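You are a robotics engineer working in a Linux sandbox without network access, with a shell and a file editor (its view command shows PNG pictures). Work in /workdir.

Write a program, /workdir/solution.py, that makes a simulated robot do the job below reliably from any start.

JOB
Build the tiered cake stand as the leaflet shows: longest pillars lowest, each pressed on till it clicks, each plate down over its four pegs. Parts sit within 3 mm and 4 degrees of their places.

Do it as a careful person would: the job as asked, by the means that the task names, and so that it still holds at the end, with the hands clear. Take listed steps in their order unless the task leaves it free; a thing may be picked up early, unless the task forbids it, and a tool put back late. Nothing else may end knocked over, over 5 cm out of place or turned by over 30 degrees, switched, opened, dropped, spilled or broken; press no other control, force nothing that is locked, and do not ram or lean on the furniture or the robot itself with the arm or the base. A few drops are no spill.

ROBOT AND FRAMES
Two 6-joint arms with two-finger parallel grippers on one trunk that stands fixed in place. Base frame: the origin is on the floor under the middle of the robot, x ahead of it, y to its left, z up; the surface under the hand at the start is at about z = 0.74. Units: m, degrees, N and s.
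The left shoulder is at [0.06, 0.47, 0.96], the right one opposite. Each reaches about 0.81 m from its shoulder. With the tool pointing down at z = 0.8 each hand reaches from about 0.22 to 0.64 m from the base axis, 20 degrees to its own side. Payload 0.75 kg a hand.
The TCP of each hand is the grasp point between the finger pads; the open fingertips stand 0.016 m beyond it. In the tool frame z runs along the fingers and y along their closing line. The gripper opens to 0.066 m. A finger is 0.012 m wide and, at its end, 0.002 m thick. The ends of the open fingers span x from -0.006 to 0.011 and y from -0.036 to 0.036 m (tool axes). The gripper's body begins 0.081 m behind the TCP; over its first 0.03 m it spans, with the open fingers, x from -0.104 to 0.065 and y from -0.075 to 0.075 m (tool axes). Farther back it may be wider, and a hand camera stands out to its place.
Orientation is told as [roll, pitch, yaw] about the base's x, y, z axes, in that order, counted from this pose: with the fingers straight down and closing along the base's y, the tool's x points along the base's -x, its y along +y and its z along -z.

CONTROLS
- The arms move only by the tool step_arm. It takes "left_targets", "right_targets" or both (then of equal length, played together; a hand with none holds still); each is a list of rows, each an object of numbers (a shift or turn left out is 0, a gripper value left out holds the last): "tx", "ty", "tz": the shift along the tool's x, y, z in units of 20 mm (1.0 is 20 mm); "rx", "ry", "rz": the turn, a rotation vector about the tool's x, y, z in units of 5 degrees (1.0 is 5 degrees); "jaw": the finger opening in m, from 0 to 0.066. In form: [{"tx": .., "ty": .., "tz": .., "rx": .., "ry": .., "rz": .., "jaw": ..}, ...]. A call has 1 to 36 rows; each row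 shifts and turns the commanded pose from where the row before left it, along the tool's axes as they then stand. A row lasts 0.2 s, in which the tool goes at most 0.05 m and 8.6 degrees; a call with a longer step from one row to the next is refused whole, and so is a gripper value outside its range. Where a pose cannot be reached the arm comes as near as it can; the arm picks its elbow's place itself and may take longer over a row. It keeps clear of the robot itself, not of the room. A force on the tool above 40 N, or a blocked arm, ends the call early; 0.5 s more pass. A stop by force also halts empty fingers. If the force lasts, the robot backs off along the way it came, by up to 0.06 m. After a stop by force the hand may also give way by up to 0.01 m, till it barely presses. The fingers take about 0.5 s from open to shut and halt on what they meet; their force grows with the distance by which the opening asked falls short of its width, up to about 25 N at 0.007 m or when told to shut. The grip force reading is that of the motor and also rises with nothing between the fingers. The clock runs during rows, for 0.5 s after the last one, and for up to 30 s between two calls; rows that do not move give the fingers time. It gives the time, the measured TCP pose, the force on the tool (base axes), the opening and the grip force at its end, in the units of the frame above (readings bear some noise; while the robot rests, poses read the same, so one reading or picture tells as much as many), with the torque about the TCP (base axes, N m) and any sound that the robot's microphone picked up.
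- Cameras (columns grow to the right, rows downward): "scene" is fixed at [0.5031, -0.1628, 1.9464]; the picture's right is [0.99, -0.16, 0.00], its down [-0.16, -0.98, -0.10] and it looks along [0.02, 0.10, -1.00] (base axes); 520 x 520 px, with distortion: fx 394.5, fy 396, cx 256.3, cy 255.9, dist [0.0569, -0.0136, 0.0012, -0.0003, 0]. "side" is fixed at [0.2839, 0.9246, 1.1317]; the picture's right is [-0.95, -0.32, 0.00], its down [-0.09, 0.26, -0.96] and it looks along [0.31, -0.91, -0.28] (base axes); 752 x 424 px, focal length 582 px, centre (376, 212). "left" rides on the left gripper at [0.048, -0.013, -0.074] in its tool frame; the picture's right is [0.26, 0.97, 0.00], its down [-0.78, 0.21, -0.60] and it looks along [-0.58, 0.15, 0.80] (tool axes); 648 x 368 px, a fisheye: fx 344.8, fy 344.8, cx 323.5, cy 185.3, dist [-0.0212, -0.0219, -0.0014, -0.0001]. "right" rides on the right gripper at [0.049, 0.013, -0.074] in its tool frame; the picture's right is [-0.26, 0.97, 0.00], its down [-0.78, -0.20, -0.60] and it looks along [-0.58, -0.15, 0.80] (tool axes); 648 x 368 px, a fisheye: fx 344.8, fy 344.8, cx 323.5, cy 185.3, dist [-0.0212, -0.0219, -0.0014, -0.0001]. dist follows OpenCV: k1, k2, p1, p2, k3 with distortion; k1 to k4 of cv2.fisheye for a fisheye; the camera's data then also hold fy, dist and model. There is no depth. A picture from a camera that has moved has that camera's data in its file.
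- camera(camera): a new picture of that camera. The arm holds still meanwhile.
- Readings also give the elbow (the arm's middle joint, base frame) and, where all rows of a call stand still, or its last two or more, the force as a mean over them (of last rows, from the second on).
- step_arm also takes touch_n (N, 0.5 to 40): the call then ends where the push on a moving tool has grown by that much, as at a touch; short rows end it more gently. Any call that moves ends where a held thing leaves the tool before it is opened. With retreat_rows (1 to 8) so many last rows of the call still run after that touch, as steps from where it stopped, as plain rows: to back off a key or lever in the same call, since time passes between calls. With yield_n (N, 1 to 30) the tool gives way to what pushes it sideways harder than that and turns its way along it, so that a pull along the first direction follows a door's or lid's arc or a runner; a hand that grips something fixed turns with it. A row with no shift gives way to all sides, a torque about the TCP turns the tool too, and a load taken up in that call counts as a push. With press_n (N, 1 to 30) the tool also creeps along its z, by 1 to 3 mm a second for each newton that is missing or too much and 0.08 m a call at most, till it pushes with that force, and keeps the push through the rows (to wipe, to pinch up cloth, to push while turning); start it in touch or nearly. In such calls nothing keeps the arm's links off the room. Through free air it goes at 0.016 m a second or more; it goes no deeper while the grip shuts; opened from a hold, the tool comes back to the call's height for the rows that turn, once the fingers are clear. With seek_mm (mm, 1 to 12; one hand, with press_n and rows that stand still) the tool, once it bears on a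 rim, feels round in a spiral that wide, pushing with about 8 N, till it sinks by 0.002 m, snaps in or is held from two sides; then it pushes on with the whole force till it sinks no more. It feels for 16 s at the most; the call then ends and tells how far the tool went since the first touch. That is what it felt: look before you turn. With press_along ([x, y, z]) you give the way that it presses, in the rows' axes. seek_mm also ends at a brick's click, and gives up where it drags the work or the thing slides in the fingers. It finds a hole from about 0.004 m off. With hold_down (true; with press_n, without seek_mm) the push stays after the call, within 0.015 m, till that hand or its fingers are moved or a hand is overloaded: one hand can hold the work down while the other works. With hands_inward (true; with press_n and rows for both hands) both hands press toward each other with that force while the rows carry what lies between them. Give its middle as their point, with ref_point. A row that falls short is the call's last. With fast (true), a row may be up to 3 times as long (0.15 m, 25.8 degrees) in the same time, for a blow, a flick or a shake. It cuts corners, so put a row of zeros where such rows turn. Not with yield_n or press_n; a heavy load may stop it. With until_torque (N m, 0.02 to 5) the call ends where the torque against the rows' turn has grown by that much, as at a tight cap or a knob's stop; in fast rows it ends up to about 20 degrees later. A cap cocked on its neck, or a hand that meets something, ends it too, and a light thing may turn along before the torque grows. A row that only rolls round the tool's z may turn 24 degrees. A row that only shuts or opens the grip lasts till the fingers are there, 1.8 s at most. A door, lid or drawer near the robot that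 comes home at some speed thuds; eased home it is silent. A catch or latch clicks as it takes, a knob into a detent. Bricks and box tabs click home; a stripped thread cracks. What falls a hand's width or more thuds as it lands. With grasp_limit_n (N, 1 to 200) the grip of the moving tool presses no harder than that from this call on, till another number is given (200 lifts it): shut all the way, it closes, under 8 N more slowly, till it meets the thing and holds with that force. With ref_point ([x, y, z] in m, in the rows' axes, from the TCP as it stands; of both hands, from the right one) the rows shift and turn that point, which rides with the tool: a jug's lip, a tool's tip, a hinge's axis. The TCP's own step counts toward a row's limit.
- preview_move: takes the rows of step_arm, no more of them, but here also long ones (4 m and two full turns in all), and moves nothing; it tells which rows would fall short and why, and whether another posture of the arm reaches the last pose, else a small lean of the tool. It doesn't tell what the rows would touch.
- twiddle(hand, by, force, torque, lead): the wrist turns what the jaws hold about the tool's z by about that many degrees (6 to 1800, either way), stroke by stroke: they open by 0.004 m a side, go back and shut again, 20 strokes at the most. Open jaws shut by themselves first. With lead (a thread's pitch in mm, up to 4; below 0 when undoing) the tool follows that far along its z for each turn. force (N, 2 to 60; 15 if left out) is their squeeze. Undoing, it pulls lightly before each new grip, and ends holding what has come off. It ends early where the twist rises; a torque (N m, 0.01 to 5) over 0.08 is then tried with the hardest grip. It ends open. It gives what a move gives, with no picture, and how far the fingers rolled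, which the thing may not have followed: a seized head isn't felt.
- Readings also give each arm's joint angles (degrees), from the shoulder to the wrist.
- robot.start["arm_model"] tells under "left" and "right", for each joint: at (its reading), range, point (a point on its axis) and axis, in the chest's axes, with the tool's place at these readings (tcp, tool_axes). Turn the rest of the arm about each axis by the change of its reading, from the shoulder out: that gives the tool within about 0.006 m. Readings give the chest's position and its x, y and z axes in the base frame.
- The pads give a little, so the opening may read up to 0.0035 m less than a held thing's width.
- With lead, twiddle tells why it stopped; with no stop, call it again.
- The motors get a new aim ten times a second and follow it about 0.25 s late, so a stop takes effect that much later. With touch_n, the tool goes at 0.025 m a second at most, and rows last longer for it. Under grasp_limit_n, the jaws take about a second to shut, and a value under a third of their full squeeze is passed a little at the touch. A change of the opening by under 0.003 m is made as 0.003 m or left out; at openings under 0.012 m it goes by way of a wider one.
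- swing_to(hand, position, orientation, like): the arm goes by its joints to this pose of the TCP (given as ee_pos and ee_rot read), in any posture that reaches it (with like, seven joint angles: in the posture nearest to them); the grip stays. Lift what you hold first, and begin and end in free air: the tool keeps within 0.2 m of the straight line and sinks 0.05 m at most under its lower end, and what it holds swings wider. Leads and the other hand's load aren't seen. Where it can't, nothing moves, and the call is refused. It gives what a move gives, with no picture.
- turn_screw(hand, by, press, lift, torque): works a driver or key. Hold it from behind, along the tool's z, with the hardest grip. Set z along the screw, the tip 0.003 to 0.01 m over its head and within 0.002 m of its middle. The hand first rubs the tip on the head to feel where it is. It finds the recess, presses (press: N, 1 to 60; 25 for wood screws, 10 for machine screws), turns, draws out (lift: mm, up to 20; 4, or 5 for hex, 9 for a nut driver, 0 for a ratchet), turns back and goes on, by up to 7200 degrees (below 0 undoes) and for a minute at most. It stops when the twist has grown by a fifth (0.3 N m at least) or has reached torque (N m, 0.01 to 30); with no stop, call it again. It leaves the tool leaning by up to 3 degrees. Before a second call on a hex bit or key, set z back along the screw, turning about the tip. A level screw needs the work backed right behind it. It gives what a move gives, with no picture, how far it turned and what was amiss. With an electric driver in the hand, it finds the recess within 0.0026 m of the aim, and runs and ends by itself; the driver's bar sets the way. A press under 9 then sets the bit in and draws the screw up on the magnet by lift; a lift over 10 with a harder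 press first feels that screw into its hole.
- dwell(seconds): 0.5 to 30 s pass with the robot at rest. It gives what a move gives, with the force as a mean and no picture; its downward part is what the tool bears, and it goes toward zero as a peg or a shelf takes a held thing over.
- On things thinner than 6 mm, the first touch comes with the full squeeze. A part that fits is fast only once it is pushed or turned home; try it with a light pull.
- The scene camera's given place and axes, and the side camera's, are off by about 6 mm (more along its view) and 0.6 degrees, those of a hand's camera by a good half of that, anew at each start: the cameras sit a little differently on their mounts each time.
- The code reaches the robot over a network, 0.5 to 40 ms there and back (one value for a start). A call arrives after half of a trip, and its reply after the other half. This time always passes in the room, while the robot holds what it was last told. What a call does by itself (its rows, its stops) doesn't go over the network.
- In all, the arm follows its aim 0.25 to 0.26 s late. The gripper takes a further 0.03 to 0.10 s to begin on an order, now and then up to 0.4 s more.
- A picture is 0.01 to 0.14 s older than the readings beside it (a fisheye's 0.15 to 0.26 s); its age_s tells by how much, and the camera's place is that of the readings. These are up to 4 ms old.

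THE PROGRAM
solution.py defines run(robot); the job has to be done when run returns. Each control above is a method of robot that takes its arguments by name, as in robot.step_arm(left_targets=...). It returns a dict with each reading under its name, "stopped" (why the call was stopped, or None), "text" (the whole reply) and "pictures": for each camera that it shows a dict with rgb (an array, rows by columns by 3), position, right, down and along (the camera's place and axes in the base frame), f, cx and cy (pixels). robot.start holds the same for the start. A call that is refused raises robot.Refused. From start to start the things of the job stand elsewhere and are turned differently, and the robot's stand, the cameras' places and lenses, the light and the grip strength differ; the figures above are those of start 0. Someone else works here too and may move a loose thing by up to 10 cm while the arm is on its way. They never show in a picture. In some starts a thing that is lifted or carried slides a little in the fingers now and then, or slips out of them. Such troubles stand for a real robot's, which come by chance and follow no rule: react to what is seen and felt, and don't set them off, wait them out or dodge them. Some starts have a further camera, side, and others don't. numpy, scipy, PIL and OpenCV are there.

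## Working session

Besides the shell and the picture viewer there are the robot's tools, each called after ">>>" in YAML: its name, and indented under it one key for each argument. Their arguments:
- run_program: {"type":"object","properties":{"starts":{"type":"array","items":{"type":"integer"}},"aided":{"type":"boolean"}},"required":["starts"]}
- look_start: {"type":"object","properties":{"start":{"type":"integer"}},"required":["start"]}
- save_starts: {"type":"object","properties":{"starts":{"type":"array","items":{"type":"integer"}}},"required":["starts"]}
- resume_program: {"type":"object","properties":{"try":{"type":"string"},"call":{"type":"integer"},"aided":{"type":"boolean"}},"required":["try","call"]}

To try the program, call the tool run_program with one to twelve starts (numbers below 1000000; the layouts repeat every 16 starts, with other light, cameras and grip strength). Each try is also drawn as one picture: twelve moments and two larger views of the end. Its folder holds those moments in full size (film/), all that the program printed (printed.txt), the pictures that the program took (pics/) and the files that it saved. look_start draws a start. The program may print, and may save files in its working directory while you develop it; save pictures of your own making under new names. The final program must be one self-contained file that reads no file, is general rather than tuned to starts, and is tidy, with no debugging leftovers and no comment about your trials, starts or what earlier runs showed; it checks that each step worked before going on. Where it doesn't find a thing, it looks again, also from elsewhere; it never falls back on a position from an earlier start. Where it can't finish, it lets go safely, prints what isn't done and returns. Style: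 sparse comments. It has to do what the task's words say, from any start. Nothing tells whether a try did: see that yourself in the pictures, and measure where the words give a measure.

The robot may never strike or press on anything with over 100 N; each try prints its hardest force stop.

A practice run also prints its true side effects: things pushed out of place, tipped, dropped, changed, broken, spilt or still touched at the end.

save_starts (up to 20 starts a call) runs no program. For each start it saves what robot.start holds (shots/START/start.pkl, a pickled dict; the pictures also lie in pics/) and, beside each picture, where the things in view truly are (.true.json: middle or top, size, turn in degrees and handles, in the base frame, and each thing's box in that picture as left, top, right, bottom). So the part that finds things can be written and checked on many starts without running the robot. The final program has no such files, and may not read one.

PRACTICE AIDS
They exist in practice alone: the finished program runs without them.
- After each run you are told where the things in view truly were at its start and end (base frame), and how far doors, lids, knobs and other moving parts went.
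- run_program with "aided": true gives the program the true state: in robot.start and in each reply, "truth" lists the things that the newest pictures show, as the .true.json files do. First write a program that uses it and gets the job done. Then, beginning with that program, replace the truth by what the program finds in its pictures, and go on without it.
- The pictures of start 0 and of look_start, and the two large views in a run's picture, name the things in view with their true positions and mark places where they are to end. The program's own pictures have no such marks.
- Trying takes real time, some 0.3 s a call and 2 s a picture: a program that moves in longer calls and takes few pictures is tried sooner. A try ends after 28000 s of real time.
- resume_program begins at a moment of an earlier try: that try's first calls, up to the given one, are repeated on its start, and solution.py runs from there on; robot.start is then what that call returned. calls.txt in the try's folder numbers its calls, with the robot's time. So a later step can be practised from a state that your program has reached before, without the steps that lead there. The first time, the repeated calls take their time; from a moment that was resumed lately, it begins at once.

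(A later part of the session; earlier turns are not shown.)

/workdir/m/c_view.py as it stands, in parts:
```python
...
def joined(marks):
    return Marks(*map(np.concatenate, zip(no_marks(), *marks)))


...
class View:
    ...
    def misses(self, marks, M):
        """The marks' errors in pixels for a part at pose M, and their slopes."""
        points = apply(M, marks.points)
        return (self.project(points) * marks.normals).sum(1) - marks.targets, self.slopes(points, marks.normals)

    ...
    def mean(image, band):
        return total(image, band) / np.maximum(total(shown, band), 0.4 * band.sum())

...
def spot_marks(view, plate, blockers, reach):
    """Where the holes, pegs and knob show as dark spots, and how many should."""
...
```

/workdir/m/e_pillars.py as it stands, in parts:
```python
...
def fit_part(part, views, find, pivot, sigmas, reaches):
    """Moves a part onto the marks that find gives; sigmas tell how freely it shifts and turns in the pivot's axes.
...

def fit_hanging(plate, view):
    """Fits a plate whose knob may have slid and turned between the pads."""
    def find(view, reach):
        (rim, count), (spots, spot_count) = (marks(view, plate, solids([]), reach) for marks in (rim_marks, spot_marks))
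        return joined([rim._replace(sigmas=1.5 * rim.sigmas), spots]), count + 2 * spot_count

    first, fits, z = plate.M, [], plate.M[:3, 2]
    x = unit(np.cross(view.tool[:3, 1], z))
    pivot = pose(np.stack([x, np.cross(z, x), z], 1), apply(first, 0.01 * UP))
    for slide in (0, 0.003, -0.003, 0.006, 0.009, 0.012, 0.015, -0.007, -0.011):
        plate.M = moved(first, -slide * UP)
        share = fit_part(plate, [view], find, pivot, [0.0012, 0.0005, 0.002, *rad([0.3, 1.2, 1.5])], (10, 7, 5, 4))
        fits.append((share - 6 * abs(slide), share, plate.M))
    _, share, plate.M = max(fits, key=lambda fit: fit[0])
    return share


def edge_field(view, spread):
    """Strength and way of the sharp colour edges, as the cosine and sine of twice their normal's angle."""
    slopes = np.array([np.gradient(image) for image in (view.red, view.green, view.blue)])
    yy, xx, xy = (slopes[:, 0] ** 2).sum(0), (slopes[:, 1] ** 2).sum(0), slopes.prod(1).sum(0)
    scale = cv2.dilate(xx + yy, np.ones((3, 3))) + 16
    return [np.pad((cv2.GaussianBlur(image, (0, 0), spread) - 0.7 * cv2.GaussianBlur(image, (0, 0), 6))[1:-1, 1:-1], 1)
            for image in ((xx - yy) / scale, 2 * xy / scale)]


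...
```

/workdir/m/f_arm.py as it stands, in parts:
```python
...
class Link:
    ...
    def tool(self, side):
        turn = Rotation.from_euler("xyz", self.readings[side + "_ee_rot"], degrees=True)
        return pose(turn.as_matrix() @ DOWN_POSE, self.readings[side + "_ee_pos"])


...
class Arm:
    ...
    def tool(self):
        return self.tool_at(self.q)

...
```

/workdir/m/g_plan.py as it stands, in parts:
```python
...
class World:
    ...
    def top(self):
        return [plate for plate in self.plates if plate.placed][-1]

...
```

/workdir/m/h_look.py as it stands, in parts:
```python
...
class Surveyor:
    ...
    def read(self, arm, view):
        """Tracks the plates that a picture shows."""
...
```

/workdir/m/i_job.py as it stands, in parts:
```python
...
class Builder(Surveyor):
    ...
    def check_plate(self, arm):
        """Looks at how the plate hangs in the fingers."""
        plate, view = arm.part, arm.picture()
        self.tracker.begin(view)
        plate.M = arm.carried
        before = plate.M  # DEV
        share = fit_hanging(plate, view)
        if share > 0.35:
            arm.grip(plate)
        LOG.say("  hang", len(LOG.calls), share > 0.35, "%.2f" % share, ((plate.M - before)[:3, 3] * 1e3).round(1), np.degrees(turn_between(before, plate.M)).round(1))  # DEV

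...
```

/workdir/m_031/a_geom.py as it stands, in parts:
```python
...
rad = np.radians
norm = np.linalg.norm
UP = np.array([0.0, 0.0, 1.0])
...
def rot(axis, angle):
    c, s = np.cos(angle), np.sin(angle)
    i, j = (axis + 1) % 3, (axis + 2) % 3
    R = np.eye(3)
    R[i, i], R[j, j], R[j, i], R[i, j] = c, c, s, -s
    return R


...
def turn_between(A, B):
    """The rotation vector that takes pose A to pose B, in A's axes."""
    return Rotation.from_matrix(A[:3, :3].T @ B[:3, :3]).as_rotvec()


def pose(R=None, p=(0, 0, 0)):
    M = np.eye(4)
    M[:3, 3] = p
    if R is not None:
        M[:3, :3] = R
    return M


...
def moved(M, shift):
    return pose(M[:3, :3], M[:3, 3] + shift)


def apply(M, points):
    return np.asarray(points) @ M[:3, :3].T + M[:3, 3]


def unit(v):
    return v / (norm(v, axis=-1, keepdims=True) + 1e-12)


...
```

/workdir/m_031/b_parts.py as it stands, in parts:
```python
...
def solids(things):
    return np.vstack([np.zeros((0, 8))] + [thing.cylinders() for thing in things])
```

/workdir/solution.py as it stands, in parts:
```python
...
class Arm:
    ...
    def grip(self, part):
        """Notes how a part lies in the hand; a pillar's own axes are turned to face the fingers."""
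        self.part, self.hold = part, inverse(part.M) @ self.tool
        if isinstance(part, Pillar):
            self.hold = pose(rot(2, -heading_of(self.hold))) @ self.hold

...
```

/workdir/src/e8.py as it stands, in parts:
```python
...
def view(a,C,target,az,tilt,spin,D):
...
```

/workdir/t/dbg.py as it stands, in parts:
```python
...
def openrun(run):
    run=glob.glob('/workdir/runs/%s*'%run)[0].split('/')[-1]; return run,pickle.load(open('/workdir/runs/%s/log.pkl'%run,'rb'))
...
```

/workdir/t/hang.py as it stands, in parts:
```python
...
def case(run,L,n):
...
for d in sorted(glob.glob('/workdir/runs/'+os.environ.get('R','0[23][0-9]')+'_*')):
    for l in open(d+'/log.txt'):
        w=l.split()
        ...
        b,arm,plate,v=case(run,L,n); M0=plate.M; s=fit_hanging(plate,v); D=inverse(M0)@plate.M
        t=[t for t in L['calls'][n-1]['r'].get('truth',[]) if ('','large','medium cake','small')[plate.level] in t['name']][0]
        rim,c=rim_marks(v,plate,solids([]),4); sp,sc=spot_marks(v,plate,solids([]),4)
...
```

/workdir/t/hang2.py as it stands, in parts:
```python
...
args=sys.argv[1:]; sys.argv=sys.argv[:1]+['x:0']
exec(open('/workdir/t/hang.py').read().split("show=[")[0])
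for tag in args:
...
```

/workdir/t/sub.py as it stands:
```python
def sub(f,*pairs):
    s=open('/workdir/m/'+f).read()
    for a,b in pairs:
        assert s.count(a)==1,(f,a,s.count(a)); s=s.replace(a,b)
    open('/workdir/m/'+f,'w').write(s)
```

View /workdir/v/a.png

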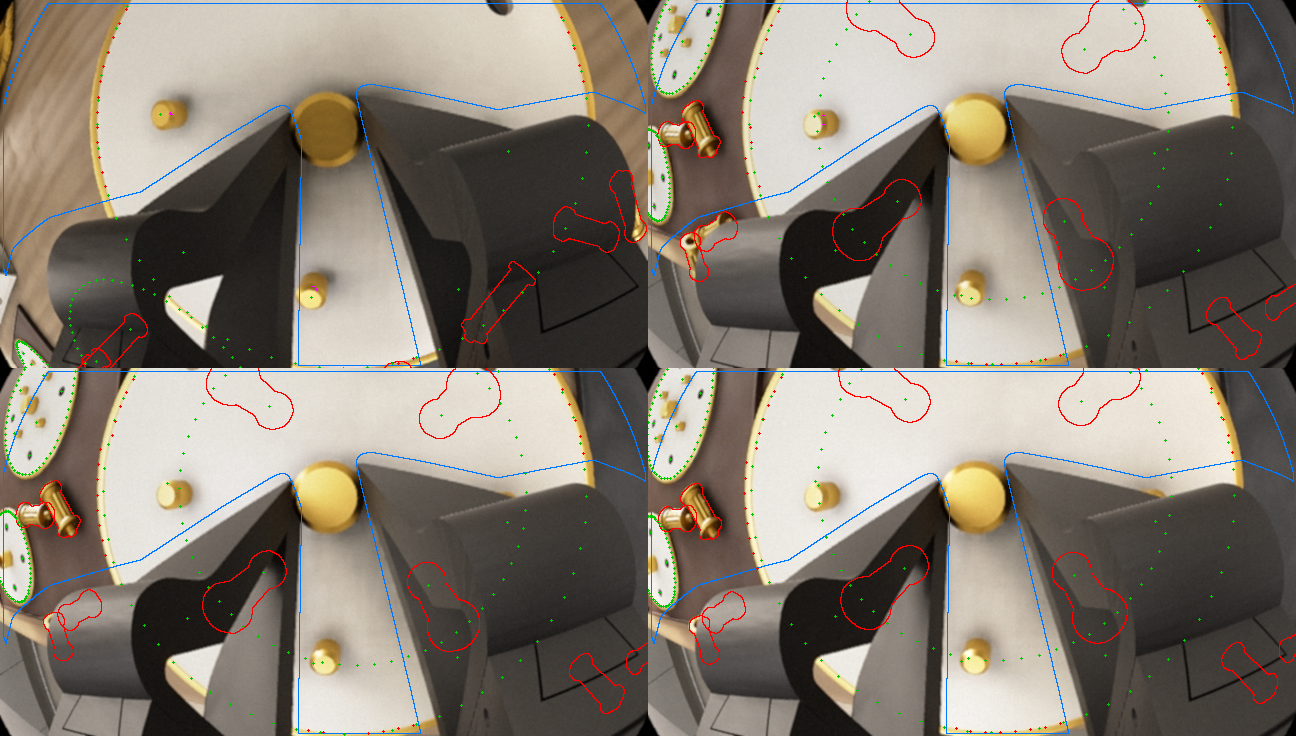

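```bash
cd /workdir && R='03[12]' python3 t/hang.py > /tmp/h0.txt; python3 - <<'E'
exec(open('/workdir/t/sub.py').read())
s=open('/workdir/m/e_pillars.py').read()
a=s.index('def fit_hanging'); b=s.index('def edge_field')
s=s[:a]+'''def fit_hanging(plate, view):
    """Fits a plate whose knob may have slid and turned between the pads. Gives the share of marks found."""
    def find(view, reach):
        (rim, count), (spots, _) = (marks(view, plate, solids([]), reach) for marks in (rim_marks, spot_marks))
        return joined([rim._replace(sigmas=1.5 * rim.sigmas), spots]), count + 6

    def attempt(first, slide, turn):
        plate.M = moved(first, -slide * UP) @ pose(rot(2, turn))
        share = fit_part(plate, [view], find, pivot, [0.0012, 0.0005, 0.002, *rad([0.3, 1.2, 1.5])], (10, 7, 5, 4))
        return share - 6 * abs(slide) - 0.2 * abs(turn), share, plate.M

    z = plate.M[:3, 2]
    x = unit(np.cross(view.tool[:3, 1], z))
    pivot = pose(np.stack([x, np.cross(z, x), z], 1), apply(plate.M, 0.01 * UP))
    for slides, turns in (np.r_[-12:16:3] / 1000, [0]), ([0], rad(np.r_[-10:11:2.5])):
        first = plate.M
        fits = [attempt(first, slide, turn) for slide in slides for turn in turns]
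        _, share, plate.M = max(fits, key=lambda fit: fit[0])
    return share


'''+s[b:]
open('/workdir/m/e_pillars.py','w').write(s)
E
cat > t/hang3.py <<'E'
import sys
args=sys.argv[1:]; sys.argv=sys.argv[:1]+['x:0']
exec(open('/workdir/t/hang.py').read().split("show=[")[0])
E=[]
for d in sorted(glob.glob('/workdir/runs/%s_*'%args[0])):
    for l in open(d+'/log.txt'):
        w=l.split()
        if w[:1]!=['hang']: continue
        run,L=openrun(d.split('/')[-1]); n=int(w[1]); b,arm,plate,v=case(run,L,n); M0=plate.M; t0=time.time(); s=fit_hanging(plate,v); dt=time.time()-t0
        T=L['calls'][n-1]['r']['truth']; top=b.world.top
        t,u=([t for t in T if ('base','large','medium cake','small')[k] in t['name']] for k in (plate.level,top.level))
        if not u or norm(np.subtract(t[0]['centre'],u[0]['centre'])[:2])>0.03: continue
        yaw=lambda M:np.degrees(np.arctan2(M[1,0],M[0,0]))
        e=np.r_[((plate.M-top.M)[:2,3]-np.subtract(t[0]['centre'],u[0]['centre'])[:2])*1e3,(yaw(plate.M)-yaw(top.M)-t[0]['yaw']+u[0]['yaw']+45)%90-45]; E.append(e)
        if norm(e[:2])>2.5 or abs(e[2])>1.6 or s<0.45: print(run,n,plate.level,'%.2f'%s,e.round(1),((plate.M-M0)[:3,3]*1e3).round(1),np.degrees(turn_between(M0,plate.M)).round(1),'%.1fs'%dt)
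E=np.array(E); print(len(E),E.mean(0),E.std(0))
E
python3 t/hang3.py '03[12]'; cp m/e_pillars.py /tmp/new.py; cp m_031/e_pillars.py m/e_pillars.py; python3 t/hang3.py '03[12]' | tail -1; cp /tmp/new.py m/e_pillars.py
```

```text
032_start54 340 2 0.71 [-0.   0.1  4.3] [ 0.3 -0.6 -1.2] [-0.1  0.2  3.8] 0.5s
032_start63 454 3 0.69 [ 1.4 -0.5 -1.6] [ 0.3  0.3 -1.3] [-0.3 -0.1  2. ] 0.3s
032_start64 389 2 0.70 [-2.4  0.1 -2.7] [1.1 1.6 0.6] [ 0.8 -0.5 -1.3] 0.5s
032_start64 521 3 0.43 [-3.9  1.4  1.1] [ -0.8   1.7 -12.6] [ 0.8 -0.3  2.7] 0.4s
032_start64 536 3 0.60 [-2.3  1.3  3.7] [  1.1   1.3 -14.7] [ 0.8 -1.   4.9] 0.3s
032_start64 544 3 0.57 [-3.3  2.4 -3.6] [  0.5   2.  -14.7] [ 1.6 -1.  -1.7] 0.3s
032_start64 555 3 0.42 [-5.2  2.8 -1.2] [ -1.2   2.6 -11.8] [ 2.5 -0.5  0.7] 0.3s
85 [-0.224  0.018 -0.14 ] [1.15  0.784 1.015]
85 [-0.324 -0.056 -0.633] [1.163 0.667 1.28 ]
```

```bash
cd /workdir && R=032 python3 t/hang.py 032_start54:340 032_start64:389 032_start64:536 032_start64:555 | cut -c1-150
```

```text
032_start54:340 2 0.71 50 56 2 5 [ 0.3 -0.6 -1.2] [-0.1  0.2  3.8] tilt 0.5 0 err [ 1.5 -0.5 -0. ]
032_start64:389 2 0.70 47 48 3 5 [1.1 1.6 0.6] [ 0.8 -0.5 -1.3] tilt 0.4 1 err [-0.4  1.4  0.8]
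032_start64:536 3 0.60 49 61 2 3 [  1.1   1.3 -14.7] [ 0.8 -1.   4.9] tilt 0.6 1 err [-0.7  0.5  1.5]
032_start64:555 3 0.42 33 62 1 3 [ -1.2   2.6 -11.8] [ 2.5 -0.5  0.7] tilt 1.9 1 err [-3.6  2.   4.4]
```

View /workdir/v/a.png

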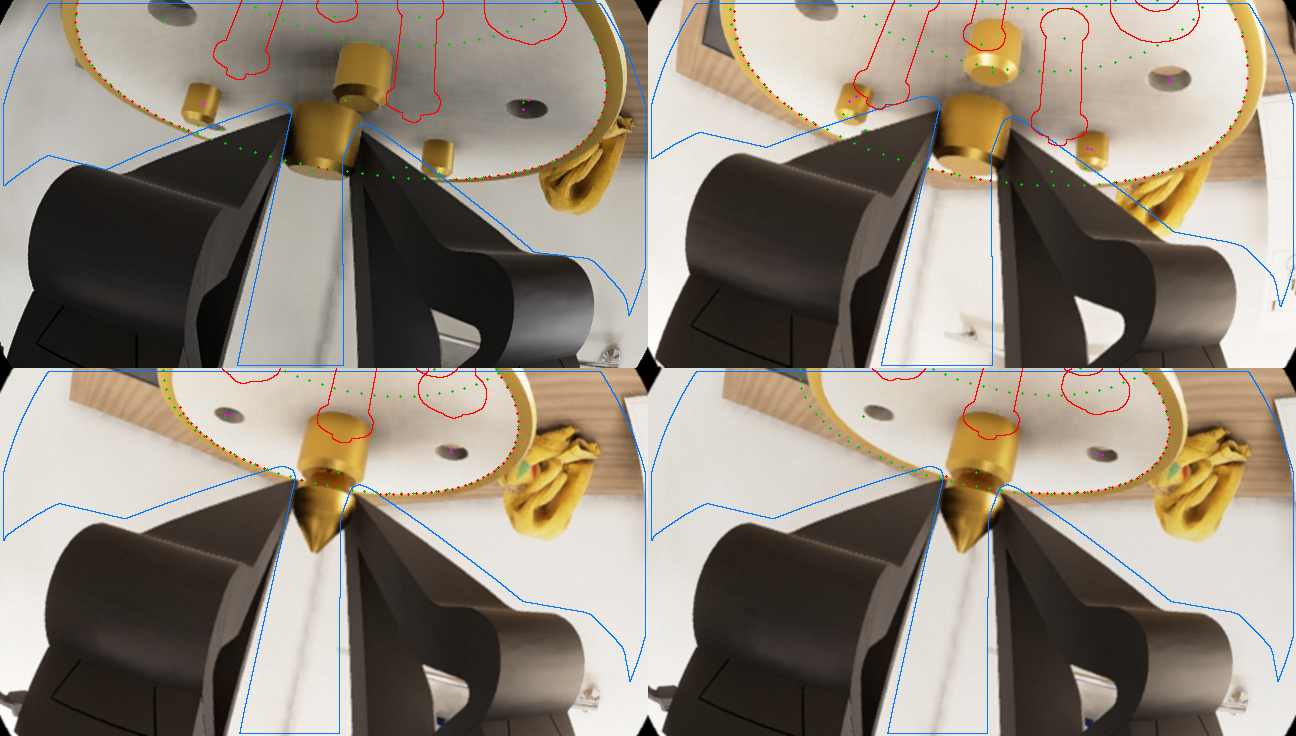

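```bash
cd /workdir && python3 - <<'E'
s=open('/workdir/m/e_pillars.py').read()
a=s.index('def fit_hanging'); b=s.index('def edge_field')
s=s[:a]+'''def fit_hanging(plate, view):
    """Fits a plate whose knob may have slid and turned between the pads. Gives the share of marks found."""
    def find(view, reach):
        (rim, count), (spots, _) = (marks(view, plate, solids([]), reach) for marks in (rim_marks, spot_marks))
        return joined([rim._replace(sigmas=1.5 * rim.sigmas), spots]), count + 6

    def fit_from(M):
        plate.M = M
        share = fit_part(plate, [view], find, pivot, [0.0012, 0.0005, 0.002, *rad([0.3, 1.2, 1.2])], (10, 7, 5, 4))
        return share - 6 * norm((M - first)[:3, 3]), share, plate.M

    def misfit(turn):
        errors = view.misses(spots, plate.M @ pose(rot(2, turn)))[0]
        return np.log1p(errors ** 2 / (4 + spots.sigmas ** 2)).sum() + 0.5 * np.log1p((turn / rad(2)) ** 2)

    first, z = plate.M, plate.M[:3, 2]
    x = unit(np.cross(view.tool[:3, 1], z))
    pivot = pose(np.stack([x, np.cross(z, x), z], 1), apply(first, 0.01 * UP))
    fits = [fit_from(moved(first, UP * slide / 1000)) for slide in range(-15, 13, 3)]
    plate.M = max(fits, key=lambda fit: fit[0])[2]
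    spots = spot_marks(view, plate, solids([]), 12)[0]
    return fit_from(plate.M @ pose(rot(2, min(rad(np.arange(-8, 8.1, 0.5)), key=misfit))))[1]


'''+s[b:]
open('/workdir/m/e_pillars.py','w').write(s)
E
python3 t/hang3.py '03[12]'; python3 t/hang3.py '02[0-4]'; R=032 python3 t/hang.py | grep start60 | head -8 | cut -c1-130
```

```text
032_start64 521 3 0.42 [-3.9  1.4 -0.7] [ -0.8   1.7 -12.7] [ 0.9 -0.3  0.8] 0.2s
032_start64 536 3 0.58 [-2.4  1.3  1.1] [  1.    1.3 -14.4] [ 1.  -0.9  2.3] 0.2s
032_start64 544 3 0.55 [-3.2  2.3 -0.5] [  0.6   2.  -14.7] [ 1.7 -1.1  1.3] 0.2s
032_start64 555 3 0.42 [-5.2  2.8 -1.4] [ -1.2   2.6 -11.8] [ 2.5 -0.5  0.5] 0.2s
85 [-0.227  0.013 -0.12 ] [1.13  0.764 0.613]
023_start38 587 3 0.74 [ 0.9  0.  -1.7] [ 2.3  0.1 -1.1] [ 0.6 -0.2 -1.7] 0.2s
023_start45 236 1 0.25 [ 1.4  0.6 -0.2] [-0.2  0.2 -0.6] [ 0. -0.  0.] 0.3s
023_start45 525 3 0.38 [ 1.2 -2.5 -4.6] [ 1.8 -1.2 -1.7] [-1.5  0.  -4.3] 0.2s
47 [ 0.082 -0.03  -0.112] [0.778 0.712 0.933]
032_start60:203 1 0.65 21 21 2 2 [ 0.6 -0.5 -0.3] [0.2 0.2 1.2] tilt 0.8 0 err [ 2.9 -0.4  1.1]
032_start60:206 1 0.70 27 27 2 2 [ 0.3 -0.3 -3.3] [-0.   0.1  4.1] tilt 0.7 1 err [2.  0.  1.3]
032_start60:221 1 0.67 23 23 2 2 [-0.  -0.8 -2.8] [0.3 1.1 4.6] tilt 1.3 1 err [ 1.4 -1.   2.6]
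032_start60:232 1 0.66 24 25 2 2 [ 0.1 -0.7 -2.6] [-0.   0.6  4.6] tilt 0.6 1 err [ 2.1 -1.2  2. ]
032_start60:240 1 0.68 24 24 2 2 [ 0.1 -0.9 -2.8] [-0.1  0.6  4.8] tilt 0.3 1 err [ 1.1 -0.4  1.7]
032_start60:251 1 0.70 27 27 2 2 [ 0.2 -0.5 -2.5] [-0.1  0.3  5.2] tilt 0.2 1 err [ 1.3 -0.1  0.8]
032_start60:266 1 0.70 27 27 2 2 [ 0.3 -0.9 -2.5] [-0.3  0.3  5.5] tilt 0.6 1 err [ 1.7 -0.9  1.6]
032_start60:276 1 0.70 27 27 2 2 [ 0.2 -0.9 -2.5] [-0.4  0.2  5.7] tilt 0.5 1 err [ 1.3 -0.7  2.3]
```

```bash
cd /workdir && python3 - <<'E'
exec(open('/workdir/t/sub.py').read())
sub('e_pillars.py',("""    return fit_from(plate.M @ pose(rot(2, min(rad(np.arange(-8, 8.1, 0.5)), key=misfit))))[1]
""","""    turn = min(rad(np.arange(-8, 8.1, 0.5)), key=misfit) if len(spots.targets) > 2 else 0
    return fit_from(plate.M @ pose(rot(2, turn)))[1]
"""),("(10, 7, 5, 4))\n        return share - 6","(15, 10, 7, 5, 4))\n        return share - 6"))
E
python3 t/hang3.py '03[12]'; python3 t/hang3.py '02[0-4]'
```

```text
032_start64 521 3 0.42 [-4.2  1.4 -0.6] [ -1.    1.8 -12.4] [ 0.8 -0.2  0.9] 0.3s
032_start64 536 3 0.55 [-3.   1.4  0.9] [  0.4   1.5 -14.1] [ 1.3 -0.9  2.1] 0.2s
032_start64 544 3 0.60 [-2.8  2.2 -0.1] [  1.    1.9 -15. ] [ 1.4 -1.1  1.7] 0.3s
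032_start64 555 3 0.42 [-5.4  2.9 -0.9] [ -1.4   2.6 -11.6] [ 2.5 -0.5  0.9] 0.3s
85 [-0.229  0.014 -0.111] [1.152 0.767 0.6  ]
023_start38 587 3 0.74 [ 0.9  0.  -1.7] [ 2.3  0.1 -1.1] [ 0.6 -0.2 -1.7] 0.3s
023_start45 236 1 0.25 [ 1.4  0.6 -0.2] [-0.2  0.2 -0.6] [ 0. -0.  0.] 0.4s
023_start45 525 3 0.41 [ 1.7 -2.6 -4.5] [ 2.3 -1.3 -1.7] [-1.1  0.3 -4.2] 0.3s
47 [ 0.092 -0.033 -0.11 ] [0.796 0.722 0.924]
```

```bash
cd /workdir && python3 - <<'E'
exec(open('/workdir/t/sub.py').read())
sub('i_job.py',("""        \"\"\"Looks at how the plate hangs in the fingers.\"\"\"
""","""        \"\"\"Looks at how the plate hangs in the fingers. A poor fit counts only if it shows a plain slide.\"\"\"
"""),
("""        before = plate.M  # DEV
        share = fit_hanging(plate, view)
        if share > 0.35:
            arm.grip(plate)
""","""        before = plate.M  # DEV
        share = fit_hanging(plate, view)
        if share > (0.35 if abs((plate.M - arm.carried)[2, 3]) > 0.004 else 0.5):
            arm.grip(plate)
"""))
E
cp -r m m_033; python3 t/build.py final && awk 'length>120{print FNR": "length": "$0}' solution.py; grep -n -E "DEV|LOG|traceback|open\(|pickle" solution.py; md5sum solution.py; sed -n '/^def run/,$p' solution.py; sed -n '/    def build/,/^def run/p' solution.py
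```

```text
2217 lines
b82f4345a7bc3380b5ef05f351d1159e  solution.py
def run(robot):
    builder = Builder(robot)
    builder.build()
    def build(self):
        troubles, shaken = Counter(), False
        while self.world.spare and troubles[self.world.progress] < PATIENCE:
            try:
                if shaken:
                    self.recover()
                shaken = False
                self.step()
            except Exception as trouble:
                print("Trying again:", trouble)
                troubles[self.world.progress] += 1
                shaken = True
        for action in [self.recover] * shaken + [functools.partial(self.park, arm) for arm in self.arms]:
            try:
                action()
            except Exception as trouble:
                print("Could not get clear:", trouble)
        for plate in self.world.spare:
            below = self.plates[plate.level - 1]
            print("Not done: the %s, and %d of the %s pillars under it."
                  % (plate.shape.name, 4 - len(below.filled), PILLAR_NAMES[below.level]))


def run(robot):
```

>>> run_program:
  starts: [67,68,69,70,71,72,73,74,77,78]
  aided: false

```text
start 67: the program ran to its end; ended at 965 s after 494 calls; force stops 0; side effects: none; picture: runs/033_start67/film.png
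truly, at the start (base frame, m): cake stand base middle [0.466, 0.03, 0.754], turned -108.0 degrees; large cake plate middle [0.545, -0.275, 0.759], turned -90.0 degrees; medium cake plate middle [0.582, 0.362, 0.759], turned -85.0 degrees; small cake plate middle [0.414, 0.413, 0.77], turned -85.0 degrees; long pillar middle [0.414, -0.185, 0.789], turned -90.0 degrees; long pillar middle [0.414, -0.245, 0.789], turned -90.0 degrees; long pillar middle [0.414, -0.305, 0.789], turned -90.0 degrees; long pillar middle [0.356, -0.342, 0.76], turned -103.0 degrees; medium pillar middle [0.358, -0.185, 0.782], turned -90.0 degrees; medium pillar middle [0.347, -0.294, 0.76], turned -87.0 degrees; medium pillar middle [0.437, -0.434, 0.752], turned 13.0 degrees; medium pillar middle [0.344, -0.483, 0.752], turned 64.0 degrees; short pillar middle [0.454, 0.308, 0.775], turned -85.0 degrees; short pillar middle [0.451, 0.23, 0.76], turned 0.0 degrees; short pillar middle [0.501, 0.461, 0.76], turned 3.0 degrees; short pillar middle [0.382, 0.292, 0.76], turned -78.0 degrees
truly, at the end (base frame, m): cake stand base middle [0.466, 0.03, 0.754], turned -108.0 degrees; large cake plate middle [0.465, 0.031, 0.843], turned -63.0 degrees; medium cake plate middle [0.465, 0.031, 0.908], turned -18.0 degrees; small cake plate middle [0.466, 0.031, 0.97], turned -63.0 degrees; long pillar middle [0.499, -0.034, 0.799], turned -115.0 degrees; long pillar middle [0.433, 0.094, 0.799], turned -129.0 degrees; long pillar middle [0.53, 0.063, 0.799], turned -148.0 degrees; long pillar middle [0.402, -0.002, 0.799], turned -64.0 degrees; medium pillar middle [0.482, 0.082, 0.871], turned -180.0 degrees; medium pillar middle [0.516, 0.014, 0.871], turned -114.0 degrees; medium pillar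 middle [0.414, 0.047, 0.871], turned -67.0 degrees; medium pillar middle [0.448, -0.021, 0.871], turned -38.0 degrees; short pillar middle [0.433, 0.015, 0.929], turned -139.0 degrees; short pillar middle [0.497, 0.048, 0.929], turned 81.0 degrees; short pillar middle [0.449, 0.063, 0.929], turned 109.0 degrees; short pillar middle [0.481, -0.001, 0.929], turned 108.0 degrees
Trying again: the small plate is not where it was

start 68: the program ran to its end; ended at 1019 s after 524 calls; force stops 0; side effects: none; picture: runs/033_start68/film.png
truly, at the start (base frame, m): cake stand base middle [0.495, 0.024, 0.754], turned -91.0 degrees; large cake plate middle [0.545, -0.275, 0.759], turned -90.0 degrees; medium cake plate middle [0.566, 0.318, 0.759], turned -92.0 degrees; small cake plate middle [0.407, 0.39, 0.77], turned -92.0 degrees; long pillar middle [0.419, -0.197, 0.76], turned 93.0 degrees; long pillar middle [0.414, -0.245, 0.789], turned -90.0 degrees; long pillar middle [0.349, -0.256, 0.76], turned -113.0 degrees; long pillar middle [0.477, -0.422, 0.758], turned -168.0 degrees; medium pillar middle [0.358, -0.185, 0.782], turned -90.0 degrees; medium pillar middle [0.372, -0.321, 0.76], turned -19.0 degrees; medium pillar middle [0.404, -0.426, 0.752], turned -96.0 degrees; medium pillar middle [0.375, -0.368, 0.76], turned 80.0 degrees; short pillar middle [0.375, 0.221, 0.76], turned -125.0 degrees; short pillar middle [0.431, 0.223, 0.775], turned -92.0 degrees; short pillar middle [0.407, 0.279, 0.76], turned -35.0 degrees; short pillar middle [0.309, 0.25, 0.752], turned -176.0 degrees
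truly, at the end (base frame, m): cake stand base middle [0.494, 0.022, 0.754], turned -91.0 degrees; large cake plate middle [0.494, 0.021, 0.843], turned -136.0 degrees; medium cake plate middle [0.495, 0.021, 0.908], turned -91.0 degrees; small cake plate middle [0.495, 0.022, 0.97], turned -46.0 degrees; long pillar middle [0.545, -0.029, 0.799], turned -128.0 degrees; long pillar middle [0.546, 0.073, 0.799], turned -139.0 degrees; long pillar middle [0.443, -0.028, 0.799], turned -102.0 degrees; long pillar middle [0.444, 0.074, 0.799], turned -105.0 degrees; medium pillar middle [0.495, 0.075, 0.871], turned 155.0 degrees; medium pillar middle [0.548, 0.021, 0.871], turned -141.0 degrees; medium pillar middle [0.494, -0.033, 0.871], turned -98.0 degrees; medium pillar middle [0.441, 0.022, 0.871], turned -111.0 degrees; short pillar middle [0.52, -0.005, 0.929], turned 104.0 degrees; short pillar middle [0.521, 0.046, 0.929], turned -82.0 degrees; short pillar middle [0.47, 0.047, 0.929], turned 165.0 degrees; short pillar middle [0.469, -0.004, 0.929], turned -121.0 degrees
Trying again: the pillar does not lie in the hand as it should

start 69: the program ran to its end; ended at 982 s after 507 calls; force stops 0; side effects: none; picture: runs/033_start69/film.png
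truly, at the start (base frame, m): cake stand base middle [0.472, -0.005, 0.754], turned -95.0 degrees; large cake plate middle [0.487, -0.308, 0.759], turned -87.0 degrees; medium cake plate middle [0.507, 0.312, 0.759], turned -92.0 degrees; small cake plate middle [0.346, 0.382, 0.77], turned -92.0 degrees; long pillar middle [0.351, -0.226, 0.789], turned -87.0 degrees; long pillar middle [0.354, -0.286, 0.789], turned -87.0 degrees; long pillar middle [0.387, -0.465, 0.757], turned -23.0 degrees; long pillar middle [0.312, -0.239, 0.76], turned 26.0 degrees; medium pillar middle [0.362, -0.343, 0.76], turned -33.0 degrees; medium pillar middle [0.298, -0.289, 0.782], turned -87.0 degrees; medium pillar middle [0.293, -0.359, 0.76], turned -175.0 degrees; medium pillar middle [0.309, -0.44, 0.76], turned -178.0 degrees; short pillar middle [0.357, 0.291, 0.76], turned 33.0 degrees; short pillar middle [0.469, 0.126, 0.752], turned -86.0 degrees; short pillar middle [0.313, 0.28, 0.76], turned 24.0 degrees; short pillar middle [0.312, 0.217, 0.775], turned -92.0 degrees
truly, at the end (base frame, m): cake stand base middle [0.472, -0.006, 0.754], turned -96.0 degrees; large cake plate middle [0.471, -0.006, 0.843], turned -141.0 degrees; medium cake plate middle [0.471, -0.006, 0.908], turned 174.0 degrees; small cake plate middle [0.471, -0.007, 0.97], turned 129.0 degrees; long pillar middle [0.426, 0.05, 0.799], turned 54.0 degrees; long pillar middle [0.527, 0.04, 0.799], turned -155.0 degrees; long pillar middle [0.416, -0.052, 0.799], turned 170.0 degrees; long pillar middle [0.517, -0.062, 0.799], turned -63.0 degrees; medium pillar middle [0.525, -0.011, 0.871], turned -71.0 degrees; medium pillar middle [0.477, 0.048, 0.871], turned 90.0 degrees; medium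 pillar middle [0.466, -0.06, 0.871], turned -64.0 degrees; medium pillar middle [0.418, -0.001, 0.871], turned -63.0 degrees; short pillar middle [0.443, -0.029, 0.929], turned -78.0 degrees; short pillar middle [0.499, 0.016, 0.929], turned -138.0 degrees; short pillar middle [0.448, 0.021, 0.929], turned -127.0 degrees; short pillar middle [0.494, -0.034, 0.929], turned -31.0 degrees
Trying again: the pillar does not lie in the hand as it should

start 70: the program ran to its end; ended at 1038 s after 540 calls; force stops 0; side effects: none; picture: runs/033_start70/film.png
truly, at the start (base frame, m): cake stand base middle [0.579, -0.028, 0.754], turned -99.0 degrees; large cake plate middle [0.642, -0.32, 0.759], turned -91.0 degrees; medium cake plate middle [0.676, 0.289, 0.759], turned -89.0 degrees; small cake plate middle [0.512, 0.351, 0.77], turned -89.0 degrees; long pillar middle [0.512, -0.229, 0.789], turned -91.0 degrees; long pillar middle [0.512, -0.289, 0.789], turned -91.0 degrees; long pillar middle [0.494, -0.405, 0.76], turned 29.0 degrees; long pillar middle [0.467, -0.468, 0.757], turned -157.0 degrees; medium pillar middle [0.456, -0.228, 0.782], turned -91.0 degrees; medium pillar middle [0.456, -0.288, 0.782], turned -91.0 degrees; medium pillar middle [0.47, -0.333, 0.76], turned 39.0 degrees; medium pillar middle [0.454, -0.408, 0.782], turned -91.0 degrees; short pillar middle [0.557, 0.249, 0.76], turned 110.0 degrees; short pillar middle [0.546, 0.186, 0.775], turned -89.0 degrees; short pillar middle [0.478, 0.183, 0.76], turned -82.0 degrees; short pillar middle [0.603, 0.402, 0.76], turned -82.0 degrees
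truly, at the end (base frame, m): cake stand base middle [0.539, -0.034, 0.754], turned -105.0 degrees; large cake plate middle [0.538, -0.034, 0.843], turned -60.0 degrees; medium cake plate middle [0.537, -0.033, 0.908], turned -105.0 degrees; small cake plate middle [0.537, -0.033, 0.97], turned -61.0 degrees; long pillar middle [0.503, 0.029, 0.799], turned -116.0 degrees; long pillar middle [0.601, 0.001, 0.799], turned -143.0 degrees; long pillar middle [0.476, -0.07, 0.799], turned -170.0 degrees; long pillar middle [0.574, -0.097, 0.799], turned -88.0 degrees; medium pillar middle [0.486, -0.019, 0.871], turned 41.0 degrees; medium pillar middle [0.59, -0.048, 0.871], turned -110.0 degrees; medium pillar middle [0.523, -0.086, 0.871], turned -61.0 degrees; medium pillar middle [0.552, 0.018, 0.871], turned -160.0 degrees; short pillar middle [0.506, -0.051, 0.929], turned 162.0 degrees; short pillar middle [0.569, -0.015, 0.929], turned -128.0 degrees; short pillar middle [0.555, -0.064, 0.929], turned 112.0 degrees; short pillar middle [0.52, -0.002, 0.929], turned 117.0 degrees

start 71: the program ran to its end; ended at 875 s after 475 calls; force stops 0; side effects: none; picture: runs/033_start71/film.png
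truly, at the start (base frame, m): cake stand base middle [0.574, 0.021, 0.754], turned -93.0 degrees; large cake plate middle [0.596, -0.266, 0.759], turned -87.0 degrees; medium cake plate middle [0.613, 0.335, 0.759], turned -91.0 degrees; small cake plate middle [0.451, 0.403, 0.77], turned -91.0 degrees; long pillar middle [0.46, -0.183, 0.789], turned -87.0 degrees; long pillar middle [0.411, -0.186, 0.76], turned -4.0 degrees; long pillar middle [0.467, -0.302, 0.789], turned -87.0 degrees; long pillar middle [0.423, -0.302, 0.76], turned -61.0 degrees; medium pillar middle [0.435, -0.381, 0.76], turned -44.0 degrees; medium pillar middle [0.408, -0.245, 0.782], turned -87.0 degrees; medium pillar middle [0.508, -0.443, 0.752], turned -57.0 degrees; medium pillar middle [0.428, -0.454, 0.752], turned -48.0 degrees; short pillar middle [0.48, 0.295, 0.775], turned -91.0 degrees; short pillar middle [0.537, 0.22, 0.761], turned 91.0 degrees; short pillar middle [0.371, 0.206, 0.758], turned 155.0 degrees; short pillar middle [0.42, 0.238, 0.775], turned -91.0 degrees
truly, at the end (base frame, m): cake stand base middle [0.511, -0.005, 0.754], turned -101.0 degrees; large cake plate middle [0.51, -0.005, 0.843], turned -56.0 degrees; medium cake plate middle [0.51, -0.004, 0.908], turned -101.0 degrees; small cake plate middle [0.511, -0.005, 0.97], turned -56.0 degrees; long pillar middle [0.571, 0.035, 0.799], turned 9.0 degrees; long pillar middle [0.551, -0.065, 0.799], turned -83.0 degrees; long pillar middle [0.471, 0.055, 0.799], turned -138.0 degrees; long pillar middle [0.451, -0.045, 0.799], turned -24.0 degrees; medium pillar middle [0.457, 0.006, 0.871], turned -118.0 degrees; medium pillar middle [0.52, 0.048, 0.871], turned 162.0 degrees; medium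 pillar middle [0.563, -0.015, 0.871], turned 150.0 degrees; medium pillar middle [0.5, -0.058, 0.871], turned 21.0 degrees; short pillar middle [0.53, -0.034, 0.929], turned -55.0 degrees; short pillar middle [0.54, 0.016, 0.929], turned 171.0 degrees; short pillar middle [0.48, -0.025, 0.929], turned 170.0 degrees; short pillar middle [0.49, 0.025, 0.929], turned -52.0 degrees

start 72: the program ran to its end; ended at 908 s after 478 calls; force stops 0; side effects: none; picture: runs/033_start72/film.png
truly, at the start (base frame, m): cake stand base middle [0.503, -0.073, 0.754], turned 103.0 degrees; large cake plate middle [0.645, -0.375, 0.759], turned -90.0 degrees; medium cake plate middle [0.681, 0.233, 0.759], turned -87.0 degrees; small cake plate middle [0.516, 0.291, 0.77], turned -87.0 degrees; long pillar middle [0.514, -0.285, 0.789], turned -90.0 degrees; long pillar middle [0.452, -0.272, 0.76], turned -114.0 degrees; long pillar middle [0.504, -0.416, 0.76], turned 58.0 degrees; long pillar middle [0.514, -0.465, 0.789], turned -90.0 degrees; medium pillar middle [0.494, -0.524, 0.757], turned -18.0 degrees; medium pillar middle [0.439, -0.346, 0.76], turned -131.0 degrees; medium pillar middle [0.583, -0.525, 0.757], turned -161.0 degrees; medium pillar middle [0.458, -0.465, 0.782], turned -90.0 degrees; short pillar middle [0.551, 0.185, 0.775], turned -87.0 degrees; short pillar middle [0.603, 0.146, 0.76], turned -121.0 degrees; short pillar middle [0.491, 0.182, 0.775], turned -87.0 degrees; short pillar middle [0.64, 0.34, 0.76], turned -166.0 degrees
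truly, at the end (base frame, m): cake stand base middle [0.502, -0.052, 0.754], turned 107.0 degrees; large cake plate middle [0.502, -0.052, 0.843], turned -28.0 degrees; medium cake plate middle [0.502, -0.052, 0.908], turned -162.0 degrees; small cake plate middle [0.502, -0.052, 0.97], turned -27.0 degrees; long pillar middle [0.536, 0.012, 0.799], turned -45.0 degrees; long pillar middle [0.439, -0.018, 0.799], turned -99.0 degrees; long pillar middle [0.468, -0.116, 0.799], turned -95.0 degrees; long pillar middle [0.566, -0.086, 0.799], turned -114.0 degrees; medium pillar middle [0.518, -0.104, 0.871], turned -75.0 degrees; medium pillar middle [0.486, -0.001, 0.871], turned -99.0 degrees; medium pillar middle [0.45, -0.068, 0.871], turned -176.0 degrees; medium pillar middle [0.553, -0.036, 0.871], turned -103.0 degrees; short pillar middle [0.518, -0.02, 0.929], turned 170.0 degrees; short pillar middle [0.47, -0.036, 0.929], turned -28.0 degrees; short pillar middle [0.486, -0.084, 0.929], turned -76.0 degrees; short pillar middle [0.534, -0.069, 0.929], turned 146.0 degrees

start 73: the program ran to its end; ended at 926 s after 500 calls; force stops 0; side effects: none; picture: runs/033_start73/film.png
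truly, at the start (base frame, m): cake stand base middle [0.513, -0.032, 0.754], turned -89.0 degrees; large cake plate middle [0.55, -0.34, 0.759], turned -99.0 degrees; medium cake plate middle [0.58, 0.276, 0.759], turned -92.0 degrees; small cake plate middle [0.42, 0.346, 0.77], turned -92.0 degrees; long pillar middle [0.436, -0.23, 0.789], turned -99.0 degrees; long pillar middle [0.426, -0.289, 0.789], turned -99.0 degrees; long pillar middle [0.416, -0.348, 0.789], turned -99.0 degrees; long pillar middle [0.406, -0.407, 0.789], turned -99.0 degrees; medium pillar middle [0.38, -0.221, 0.782], turned -99.0 degrees; medium pillar middle [0.37, -0.28, 0.782], turned -99.0 degrees; medium pillar middle [0.351, -0.358, 0.76], turned -20.0 degrees; medium pillar middle [0.351, -0.398, 0.782], turned -99.0 degrees; short pillar middle [0.394, 0.262, 0.76], turned -122.0 degrees; short pillar middle [0.468, 0.216, 0.76], turned -100.0 degrees; short pillar middle [0.392, 0.13, 0.756], turned -134.0 degrees; short pillar middle [0.335, 0.169, 0.757], turned 133.0 degrees
truly, at the end (base frame, m): cake stand base middle [0.512, -0.032, 0.754], turned -88.0 degrees; large cake plate middle [0.512, -0.032, 0.843], turned -133.0 degrees; medium cake plate middle [0.512, -0.031, 0.908], turned -88.0 degrees; small cake plate middle [0.512, -0.031, 0.97], turned -43.0 degrees; long pillar middle [0.463, -0.084, 0.799], turned -103.0 degrees; long pillar middle [0.46, 0.017, 0.799], turned -141.0 degrees; long pillar middle [0.565, -0.082, 0.799], turned -150.0 degrees; long pillar middle [0.562, 0.02, 0.799], turned -162.0 degrees; medium pillar middle [0.511, 0.022, 0.871], turned 154.0 degrees; medium pillar middle [0.566, -0.03, 0.871], turned -163.0 degrees; medium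 pillar middle [0.458, -0.033, 0.871], turned -165.0 degrees; medium pillar middle [0.514, -0.085, 0.871], turned 92.0 degrees; short pillar middle [0.485, -0.007, 0.929], turned 47.0 degrees; short pillar middle [0.536, -0.005, 0.929], turned 85.0 degrees; short pillar middle [0.487, -0.058, 0.929], turned 74.0 degrees; short pillar middle [0.538, -0.056, 0.929], turned 134.0 degrees
Trying again: the right hand did not get a proper hold

start 74: the program ran to its end; ended at 1145 s after 571 calls; force stops 0; side effects: none; picture: runs/033_start74/film.png
truly, at the start (base frame, m): cake stand base middle [0.607, -0.067, 0.754], turned -92.0 degrees; large cake plate middle [0.695, -0.375, 0.759], turned -90.0 degrees; medium cake plate middle [0.714, 0.269, 0.759], turned -83.0 degrees; small cake plate middle [0.546, 0.316, 0.77], turned -83.0 degrees; long pillar middle [0.564, -0.285, 0.789], turned -90.0 degrees; long pillar middle [0.57, -0.527, 0.757], turned -31.0 degrees; long pillar middle [0.564, -0.405, 0.789], turned -90.0 degrees; long pillar middle [0.632, -0.545, 0.752], turned -58.0 degrees; medium pillar middle [0.508, -0.285, 0.782], turned -90.0 degrees; medium pillar middle [0.522, -0.352, 0.76], turned 75.0 degrees; medium pillar middle [0.516, -0.462, 0.76], turned 95.0 degrees; medium pillar middle [0.496, -0.578, 0.752], turned 57.0 degrees; short pillar middle [0.588, 0.212, 0.775], turned -83.0 degrees; short pillar middle [0.646, 0.112, 0.756], turned -28.0 degrees; short pillar middle [0.525, 0.171, 0.76], turned -109.0 degrees; short pillar middle [0.631, 0.355, 0.76], turned -117.0 degrees
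truly, at the end (base frame, m): cake stand base middle [0.569, -0.049, 0.754], turned -88.0 degrees; large cake plate middle [0.568, -0.048, 0.843], turned -43.0 degrees; medium cake plate middle [0.568, -0.048, 0.908], turned -87.0 degrees; small cake plate middle [0.568, -0.048, 0.97], turned -42.0 degrees; long pillar middle [0.621, -0.098, 0.799], turned -122.0 degrees; long pillar middle [0.516, 0.001, 0.799], turned 141.0 degrees; long pillar middle [0.618, 0.004, 0.799], turned -118.0 degrees; long pillar middle [0.52, -0.101, 0.799], turned -175.0 degrees; medium pillar middle [0.622, -0.046, 0.871], turned 12.0 degrees; medium pillar middle [0.514, -0.05, 0.871], turned 125.0 degrees; medium pillar middle [0.566, 0.006, 0.871], turned -164.0 degrees; medium pillar middle [0.57, -0.102, 0.871], turned 30.0 degrees; short pillar middle [0.544, -0.075, 0.929], turned -157.0 degrees; short pillar middle [0.595, -0.072, 0.929], turned 180.0 degrees; short pillar middle [0.592, -0.021, 0.929], turned 163.0 degrees; short pillar middle [0.541, -0.024, 0.929], turned -160.0 degrees
Trying again: the right hand did not get a proper hold

start 77: the program ran to its end; ended at 1061 s after 558 calls; force stops 0; side effects: none; picture: runs/033_start77/film.png
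truly, at the start (base frame, m): cake stand base middle [0.63, -0.084, 0.754], turned -1.0 degrees; large cake plate middle [0.695, -0.382, 0.759], turned -93.0 degrees; medium cake plate middle [0.714, 0.227, 0.759], turned -93.0 degrees; small cake plate middle [0.556, 0.301, 0.77], turned -93.0 degrees; long pillar middle [0.556, -0.321, 0.76], turned -105.0 degrees; long pillar middle [0.565, -0.53, 0.757], turned -19.0 degrees; long pillar middle [0.562, -0.404, 0.789], turned -93.0 degrees; long pillar middle [0.559, -0.464, 0.789], turned -93.0 degrees; medium pillar middle [0.514, -0.281, 0.782], turned -93.0 degrees; medium pillar middle [0.501, -0.481, 0.76], turned 70.0 degrees; medium pillar middle [0.612, -0.532, 0.756], turned -144.0 degrees; medium pillar middle [0.516, -0.427, 0.76], turned -84.0 degrees; short pillar middle [0.58, 0.191, 0.775], turned -93.0 degrees; short pillar middle [0.617, 0.118, 0.761], turned 91.0 degrees; short pillar middle [0.531, 0.179, 0.76], turned 13.0 degrees; short pillar middle [0.517, 0.136, 0.775], turned -93.0 degrees
truly, at the end (base frame, m): cake stand base middle [0.556, -0.048, 0.754], turned 7.0 degrees; large cake plate middle [0.555, -0.048, 0.843], turned -38.0 degrees; medium cake plate middle [0.555, -0.049, 0.908], turned -83.0 degrees; small cake plate middle [0.555, -0.05, 0.97], turned -39.0 degrees; long pillar middle [0.511, -0.105, 0.799], turned 153.0 degrees; long pillar middle [0.499, -0.004, 0.799], turned -89.0 degrees; long pillar middle [0.6, 0.008, 0.799], turned -23.0 degrees; long pillar middle [0.612, -0.093, 0.799], turned 22.0 degrees; medium pillar middle [0.609, -0.042, 0.871], turned 10.0 degrees; medium pillar middle [0.562, -0.102, 0.871], turned -142.0 degrees; medium pillar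 middle [0.501, -0.055, 0.871], turned -163.0 degrees; medium pillar middle [0.548, 0.005, 0.871], turned -169.0 degrees; short pillar middle [0.577, -0.02, 0.929], turned -173.0 degrees; short pillar middle [0.583, -0.071, 0.929], turned -162.0 degrees; short pillar middle [0.527, -0.026, 0.929], turned 147.0 degrees; short pillar middle [0.532, -0.077, 0.929], turned -48.0 degrees

start 78: the program ran to its end; ended at 1031 s after 563 calls; force stops 0; side effects: none; picture: runs/033_start78/film.png
truly, at the start (base frame, m): cake stand base middle [0.478, 0.049, 0.754], turned 1.0 degrees; large cake plate middle [0.553, -0.27, 0.759], turned -90.0 degrees; medium cake plate middle [0.579, 0.337, 0.759], turned -92.0 degrees; small cake plate middle [0.42, 0.41, 0.77], turned -92.0 degrees; long pillar middle [0.423, -0.18, 0.789], turned -90.0 degrees; long pillar middle [0.422, -0.24, 0.789], turned -90.0 degrees; long pillar middle [0.382, -0.438, 0.752], turned -99.0 degrees; long pillar middle [0.439, -0.416, 0.757], turned -3.0 degrees; medium pillar middle [0.367, -0.18, 0.782], turned -90.0 degrees; medium pillar middle [0.366, -0.24, 0.782], turned -90.0 degrees; medium pillar middle [0.366, -0.3, 0.782], turned -90.0 degrees; medium pillar middle [0.385, -0.37, 0.76], turned 105.0 degrees; short pillar middle [0.372, 0.312, 0.76], turned -138.0 degrees; short pillar middle [0.47, 0.249, 0.76], turned 86.0 degrees; short pillar middle [0.55, 0.456, 0.76], turned 179.0 degrees; short pillar middle [0.327, 0.214, 0.752], turned 92.0 degrees
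truly, at the end (base frame, m): cake stand base middle [0.472, 0.029, 0.754], turned 4.0 degrees; large cake plate middle [0.472, 0.03, 0.843], turned -41.0 degrees; medium cake plate middle [0.473, 0.031, 0.908], turned -86.0 degrees; small cake plate middle [0.474, 0.031, 0.97], turned -41.0 degrees; long pillar middle [0.417, 0.076, 0.799], turned -106.0 degrees; long pillar middle [0.519, 0.084, 0.799], turned -155.0 degrees; long pillar middle [0.425, -0.025, 0.799], turned -49.0 degrees; long pillar middle [0.526, -0.018, 0.799], turned -114.0 degrees; medium pillar middle [0.418, 0.026, 0.871], turned -109.0 degrees; medium pillar middle [0.526, 0.034, 0.871], turned -145.0 degrees; medium pillar middle [0.468, 0.084, 0.871], turned -141.0 degrees; medium pillar middle [0.476, -0.024, 0.871], turned -129.0 degrees; short pillar middle [0.449, 0.003, 0.929], turned -179.0 degrees; short pillar middle [0.5, 0.007, 0.929], turned 169.0 degrees; short pillar middle [0.445, 0.054, 0.929], turned 120.0 degrees; short pillar middle [0.496, 0.058, 0.929], turned -58.0 degrees
Trying again: the left arm was stopped: stopped in row 6 (left hand): the held thing left the tool; the commanded pose is now the measured one
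Trying again: something is in the way of the left hand
```

```bash
cd /workdir && md5sum solution.py runs/033_start78/solution.py && python3 - <<'E'
import cv2,glob,numpy as np
ims=[]
for d in sorted(glob.glob('/workdir/runs/033_*')):
    im=cv2.imread(sorted(glob.glob(d+'/film/*.png'))[-1]); im=cv2.resize(im,(360,360),interpolation=cv2.INTER_AREA)
    cv2.putText(im,d[-2:],(5,25),0,0.9,(0,255,255),2); ims.append(im)
cv2.imwrite('/workdir/v/ends033.png',np.vstack([np.hstack(ims[:5]),np.hstack(ims[5:])]))
# end positions as reported (mm, degrees): base, large, medium, small
R={67:[(466,30,-108),(465,31,-63),(465,31,-18),(466,31,-63)],68:[(494,22,-91),(494,21,-136),(495,21,-91),(495,22,-46)],
69:[(472,-6,-96),(471,-6,-141),(471,-6,174),(471,-7,129)],70:[(539,-34,-105),(538,-34,-60),(537,-33,-105),(537,-33,-61)],
71:[(511,-5,-101),(510,-5,-56),(510,-4,-101),(511,-5,-56)],72:[(502,-52,107),(502,-52,-28),(502,-52,-162),(502,-52,-27)],
73:[(512,-32,-88),(512,-32,-133),(512,-31,-88),(512,-31,-43)],74:[(569,-49,-88),(568,-48,-43),(568,-48,-87),(568,-48,-42)],
77:[(556,-48,7),(555,-48,-38),(555,-49,-83),(555,-50,-39)],78:[(472,29,4),(472,30,-41),(473,31,-86),(474,31,-41)]}
for s,r in R.items():
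    r=np.array(r,float); print(s,'off the base',np.hypot(*(r[1:,:2]-r[0,:2]).T).round(1),'off the tier below',np.hypot(*np.diff(r[:,:2],axis=0).T).round(1),'turn',(r[1:,2]-r[0,2]+22)%45-22)
E
```

```text
b82f4345a7bc3380b5ef05f351d1159e  solution.py
b82f4345a7bc3380b5ef05f351d1159e  runs/033_start78/solution.py
67 off the base [1.4 1.4 1. ] off the tier below [1.4 0.  1. ] turn [0. 0. 0.]
68 off the base [1.  1.4 1. ] off the tier below [1. 1. 1.] turn [0. 0. 0.]
69 off the base [1.  1.  1.4] off the tier below [1. 0. 1.] turn [0. 0. 0.]
70 off the base [1.  2.2 2.2] off the tier below [1.  1.4 0. ] turn [ 0.  0. -1.]
71 off the base [1.  1.4 0. ] off the tier below [1.  1.  1.4] turn [0. 0. 0.]
72 off the base [0. 0. 0.] off the tier below [0. 0. 0.] turn [0. 1. 1.]
73 off the base [0. 1. 1.] off the tier below [0. 1. 0.] turn [0. 0. 0.]
74 off the base [1.4 1.4 1.4] off the tier below [1.4 0.  0. ] turn [0. 1. 1.]
77 off the base [1.  1.4 2.2] off the tier below [1. 1. 1.] turn [ 0.  0. -1.]
78 off the base [1.  2.2 2.8] off the tier below [1.  1.4 1. ] turn [0. 0. 0.]
```

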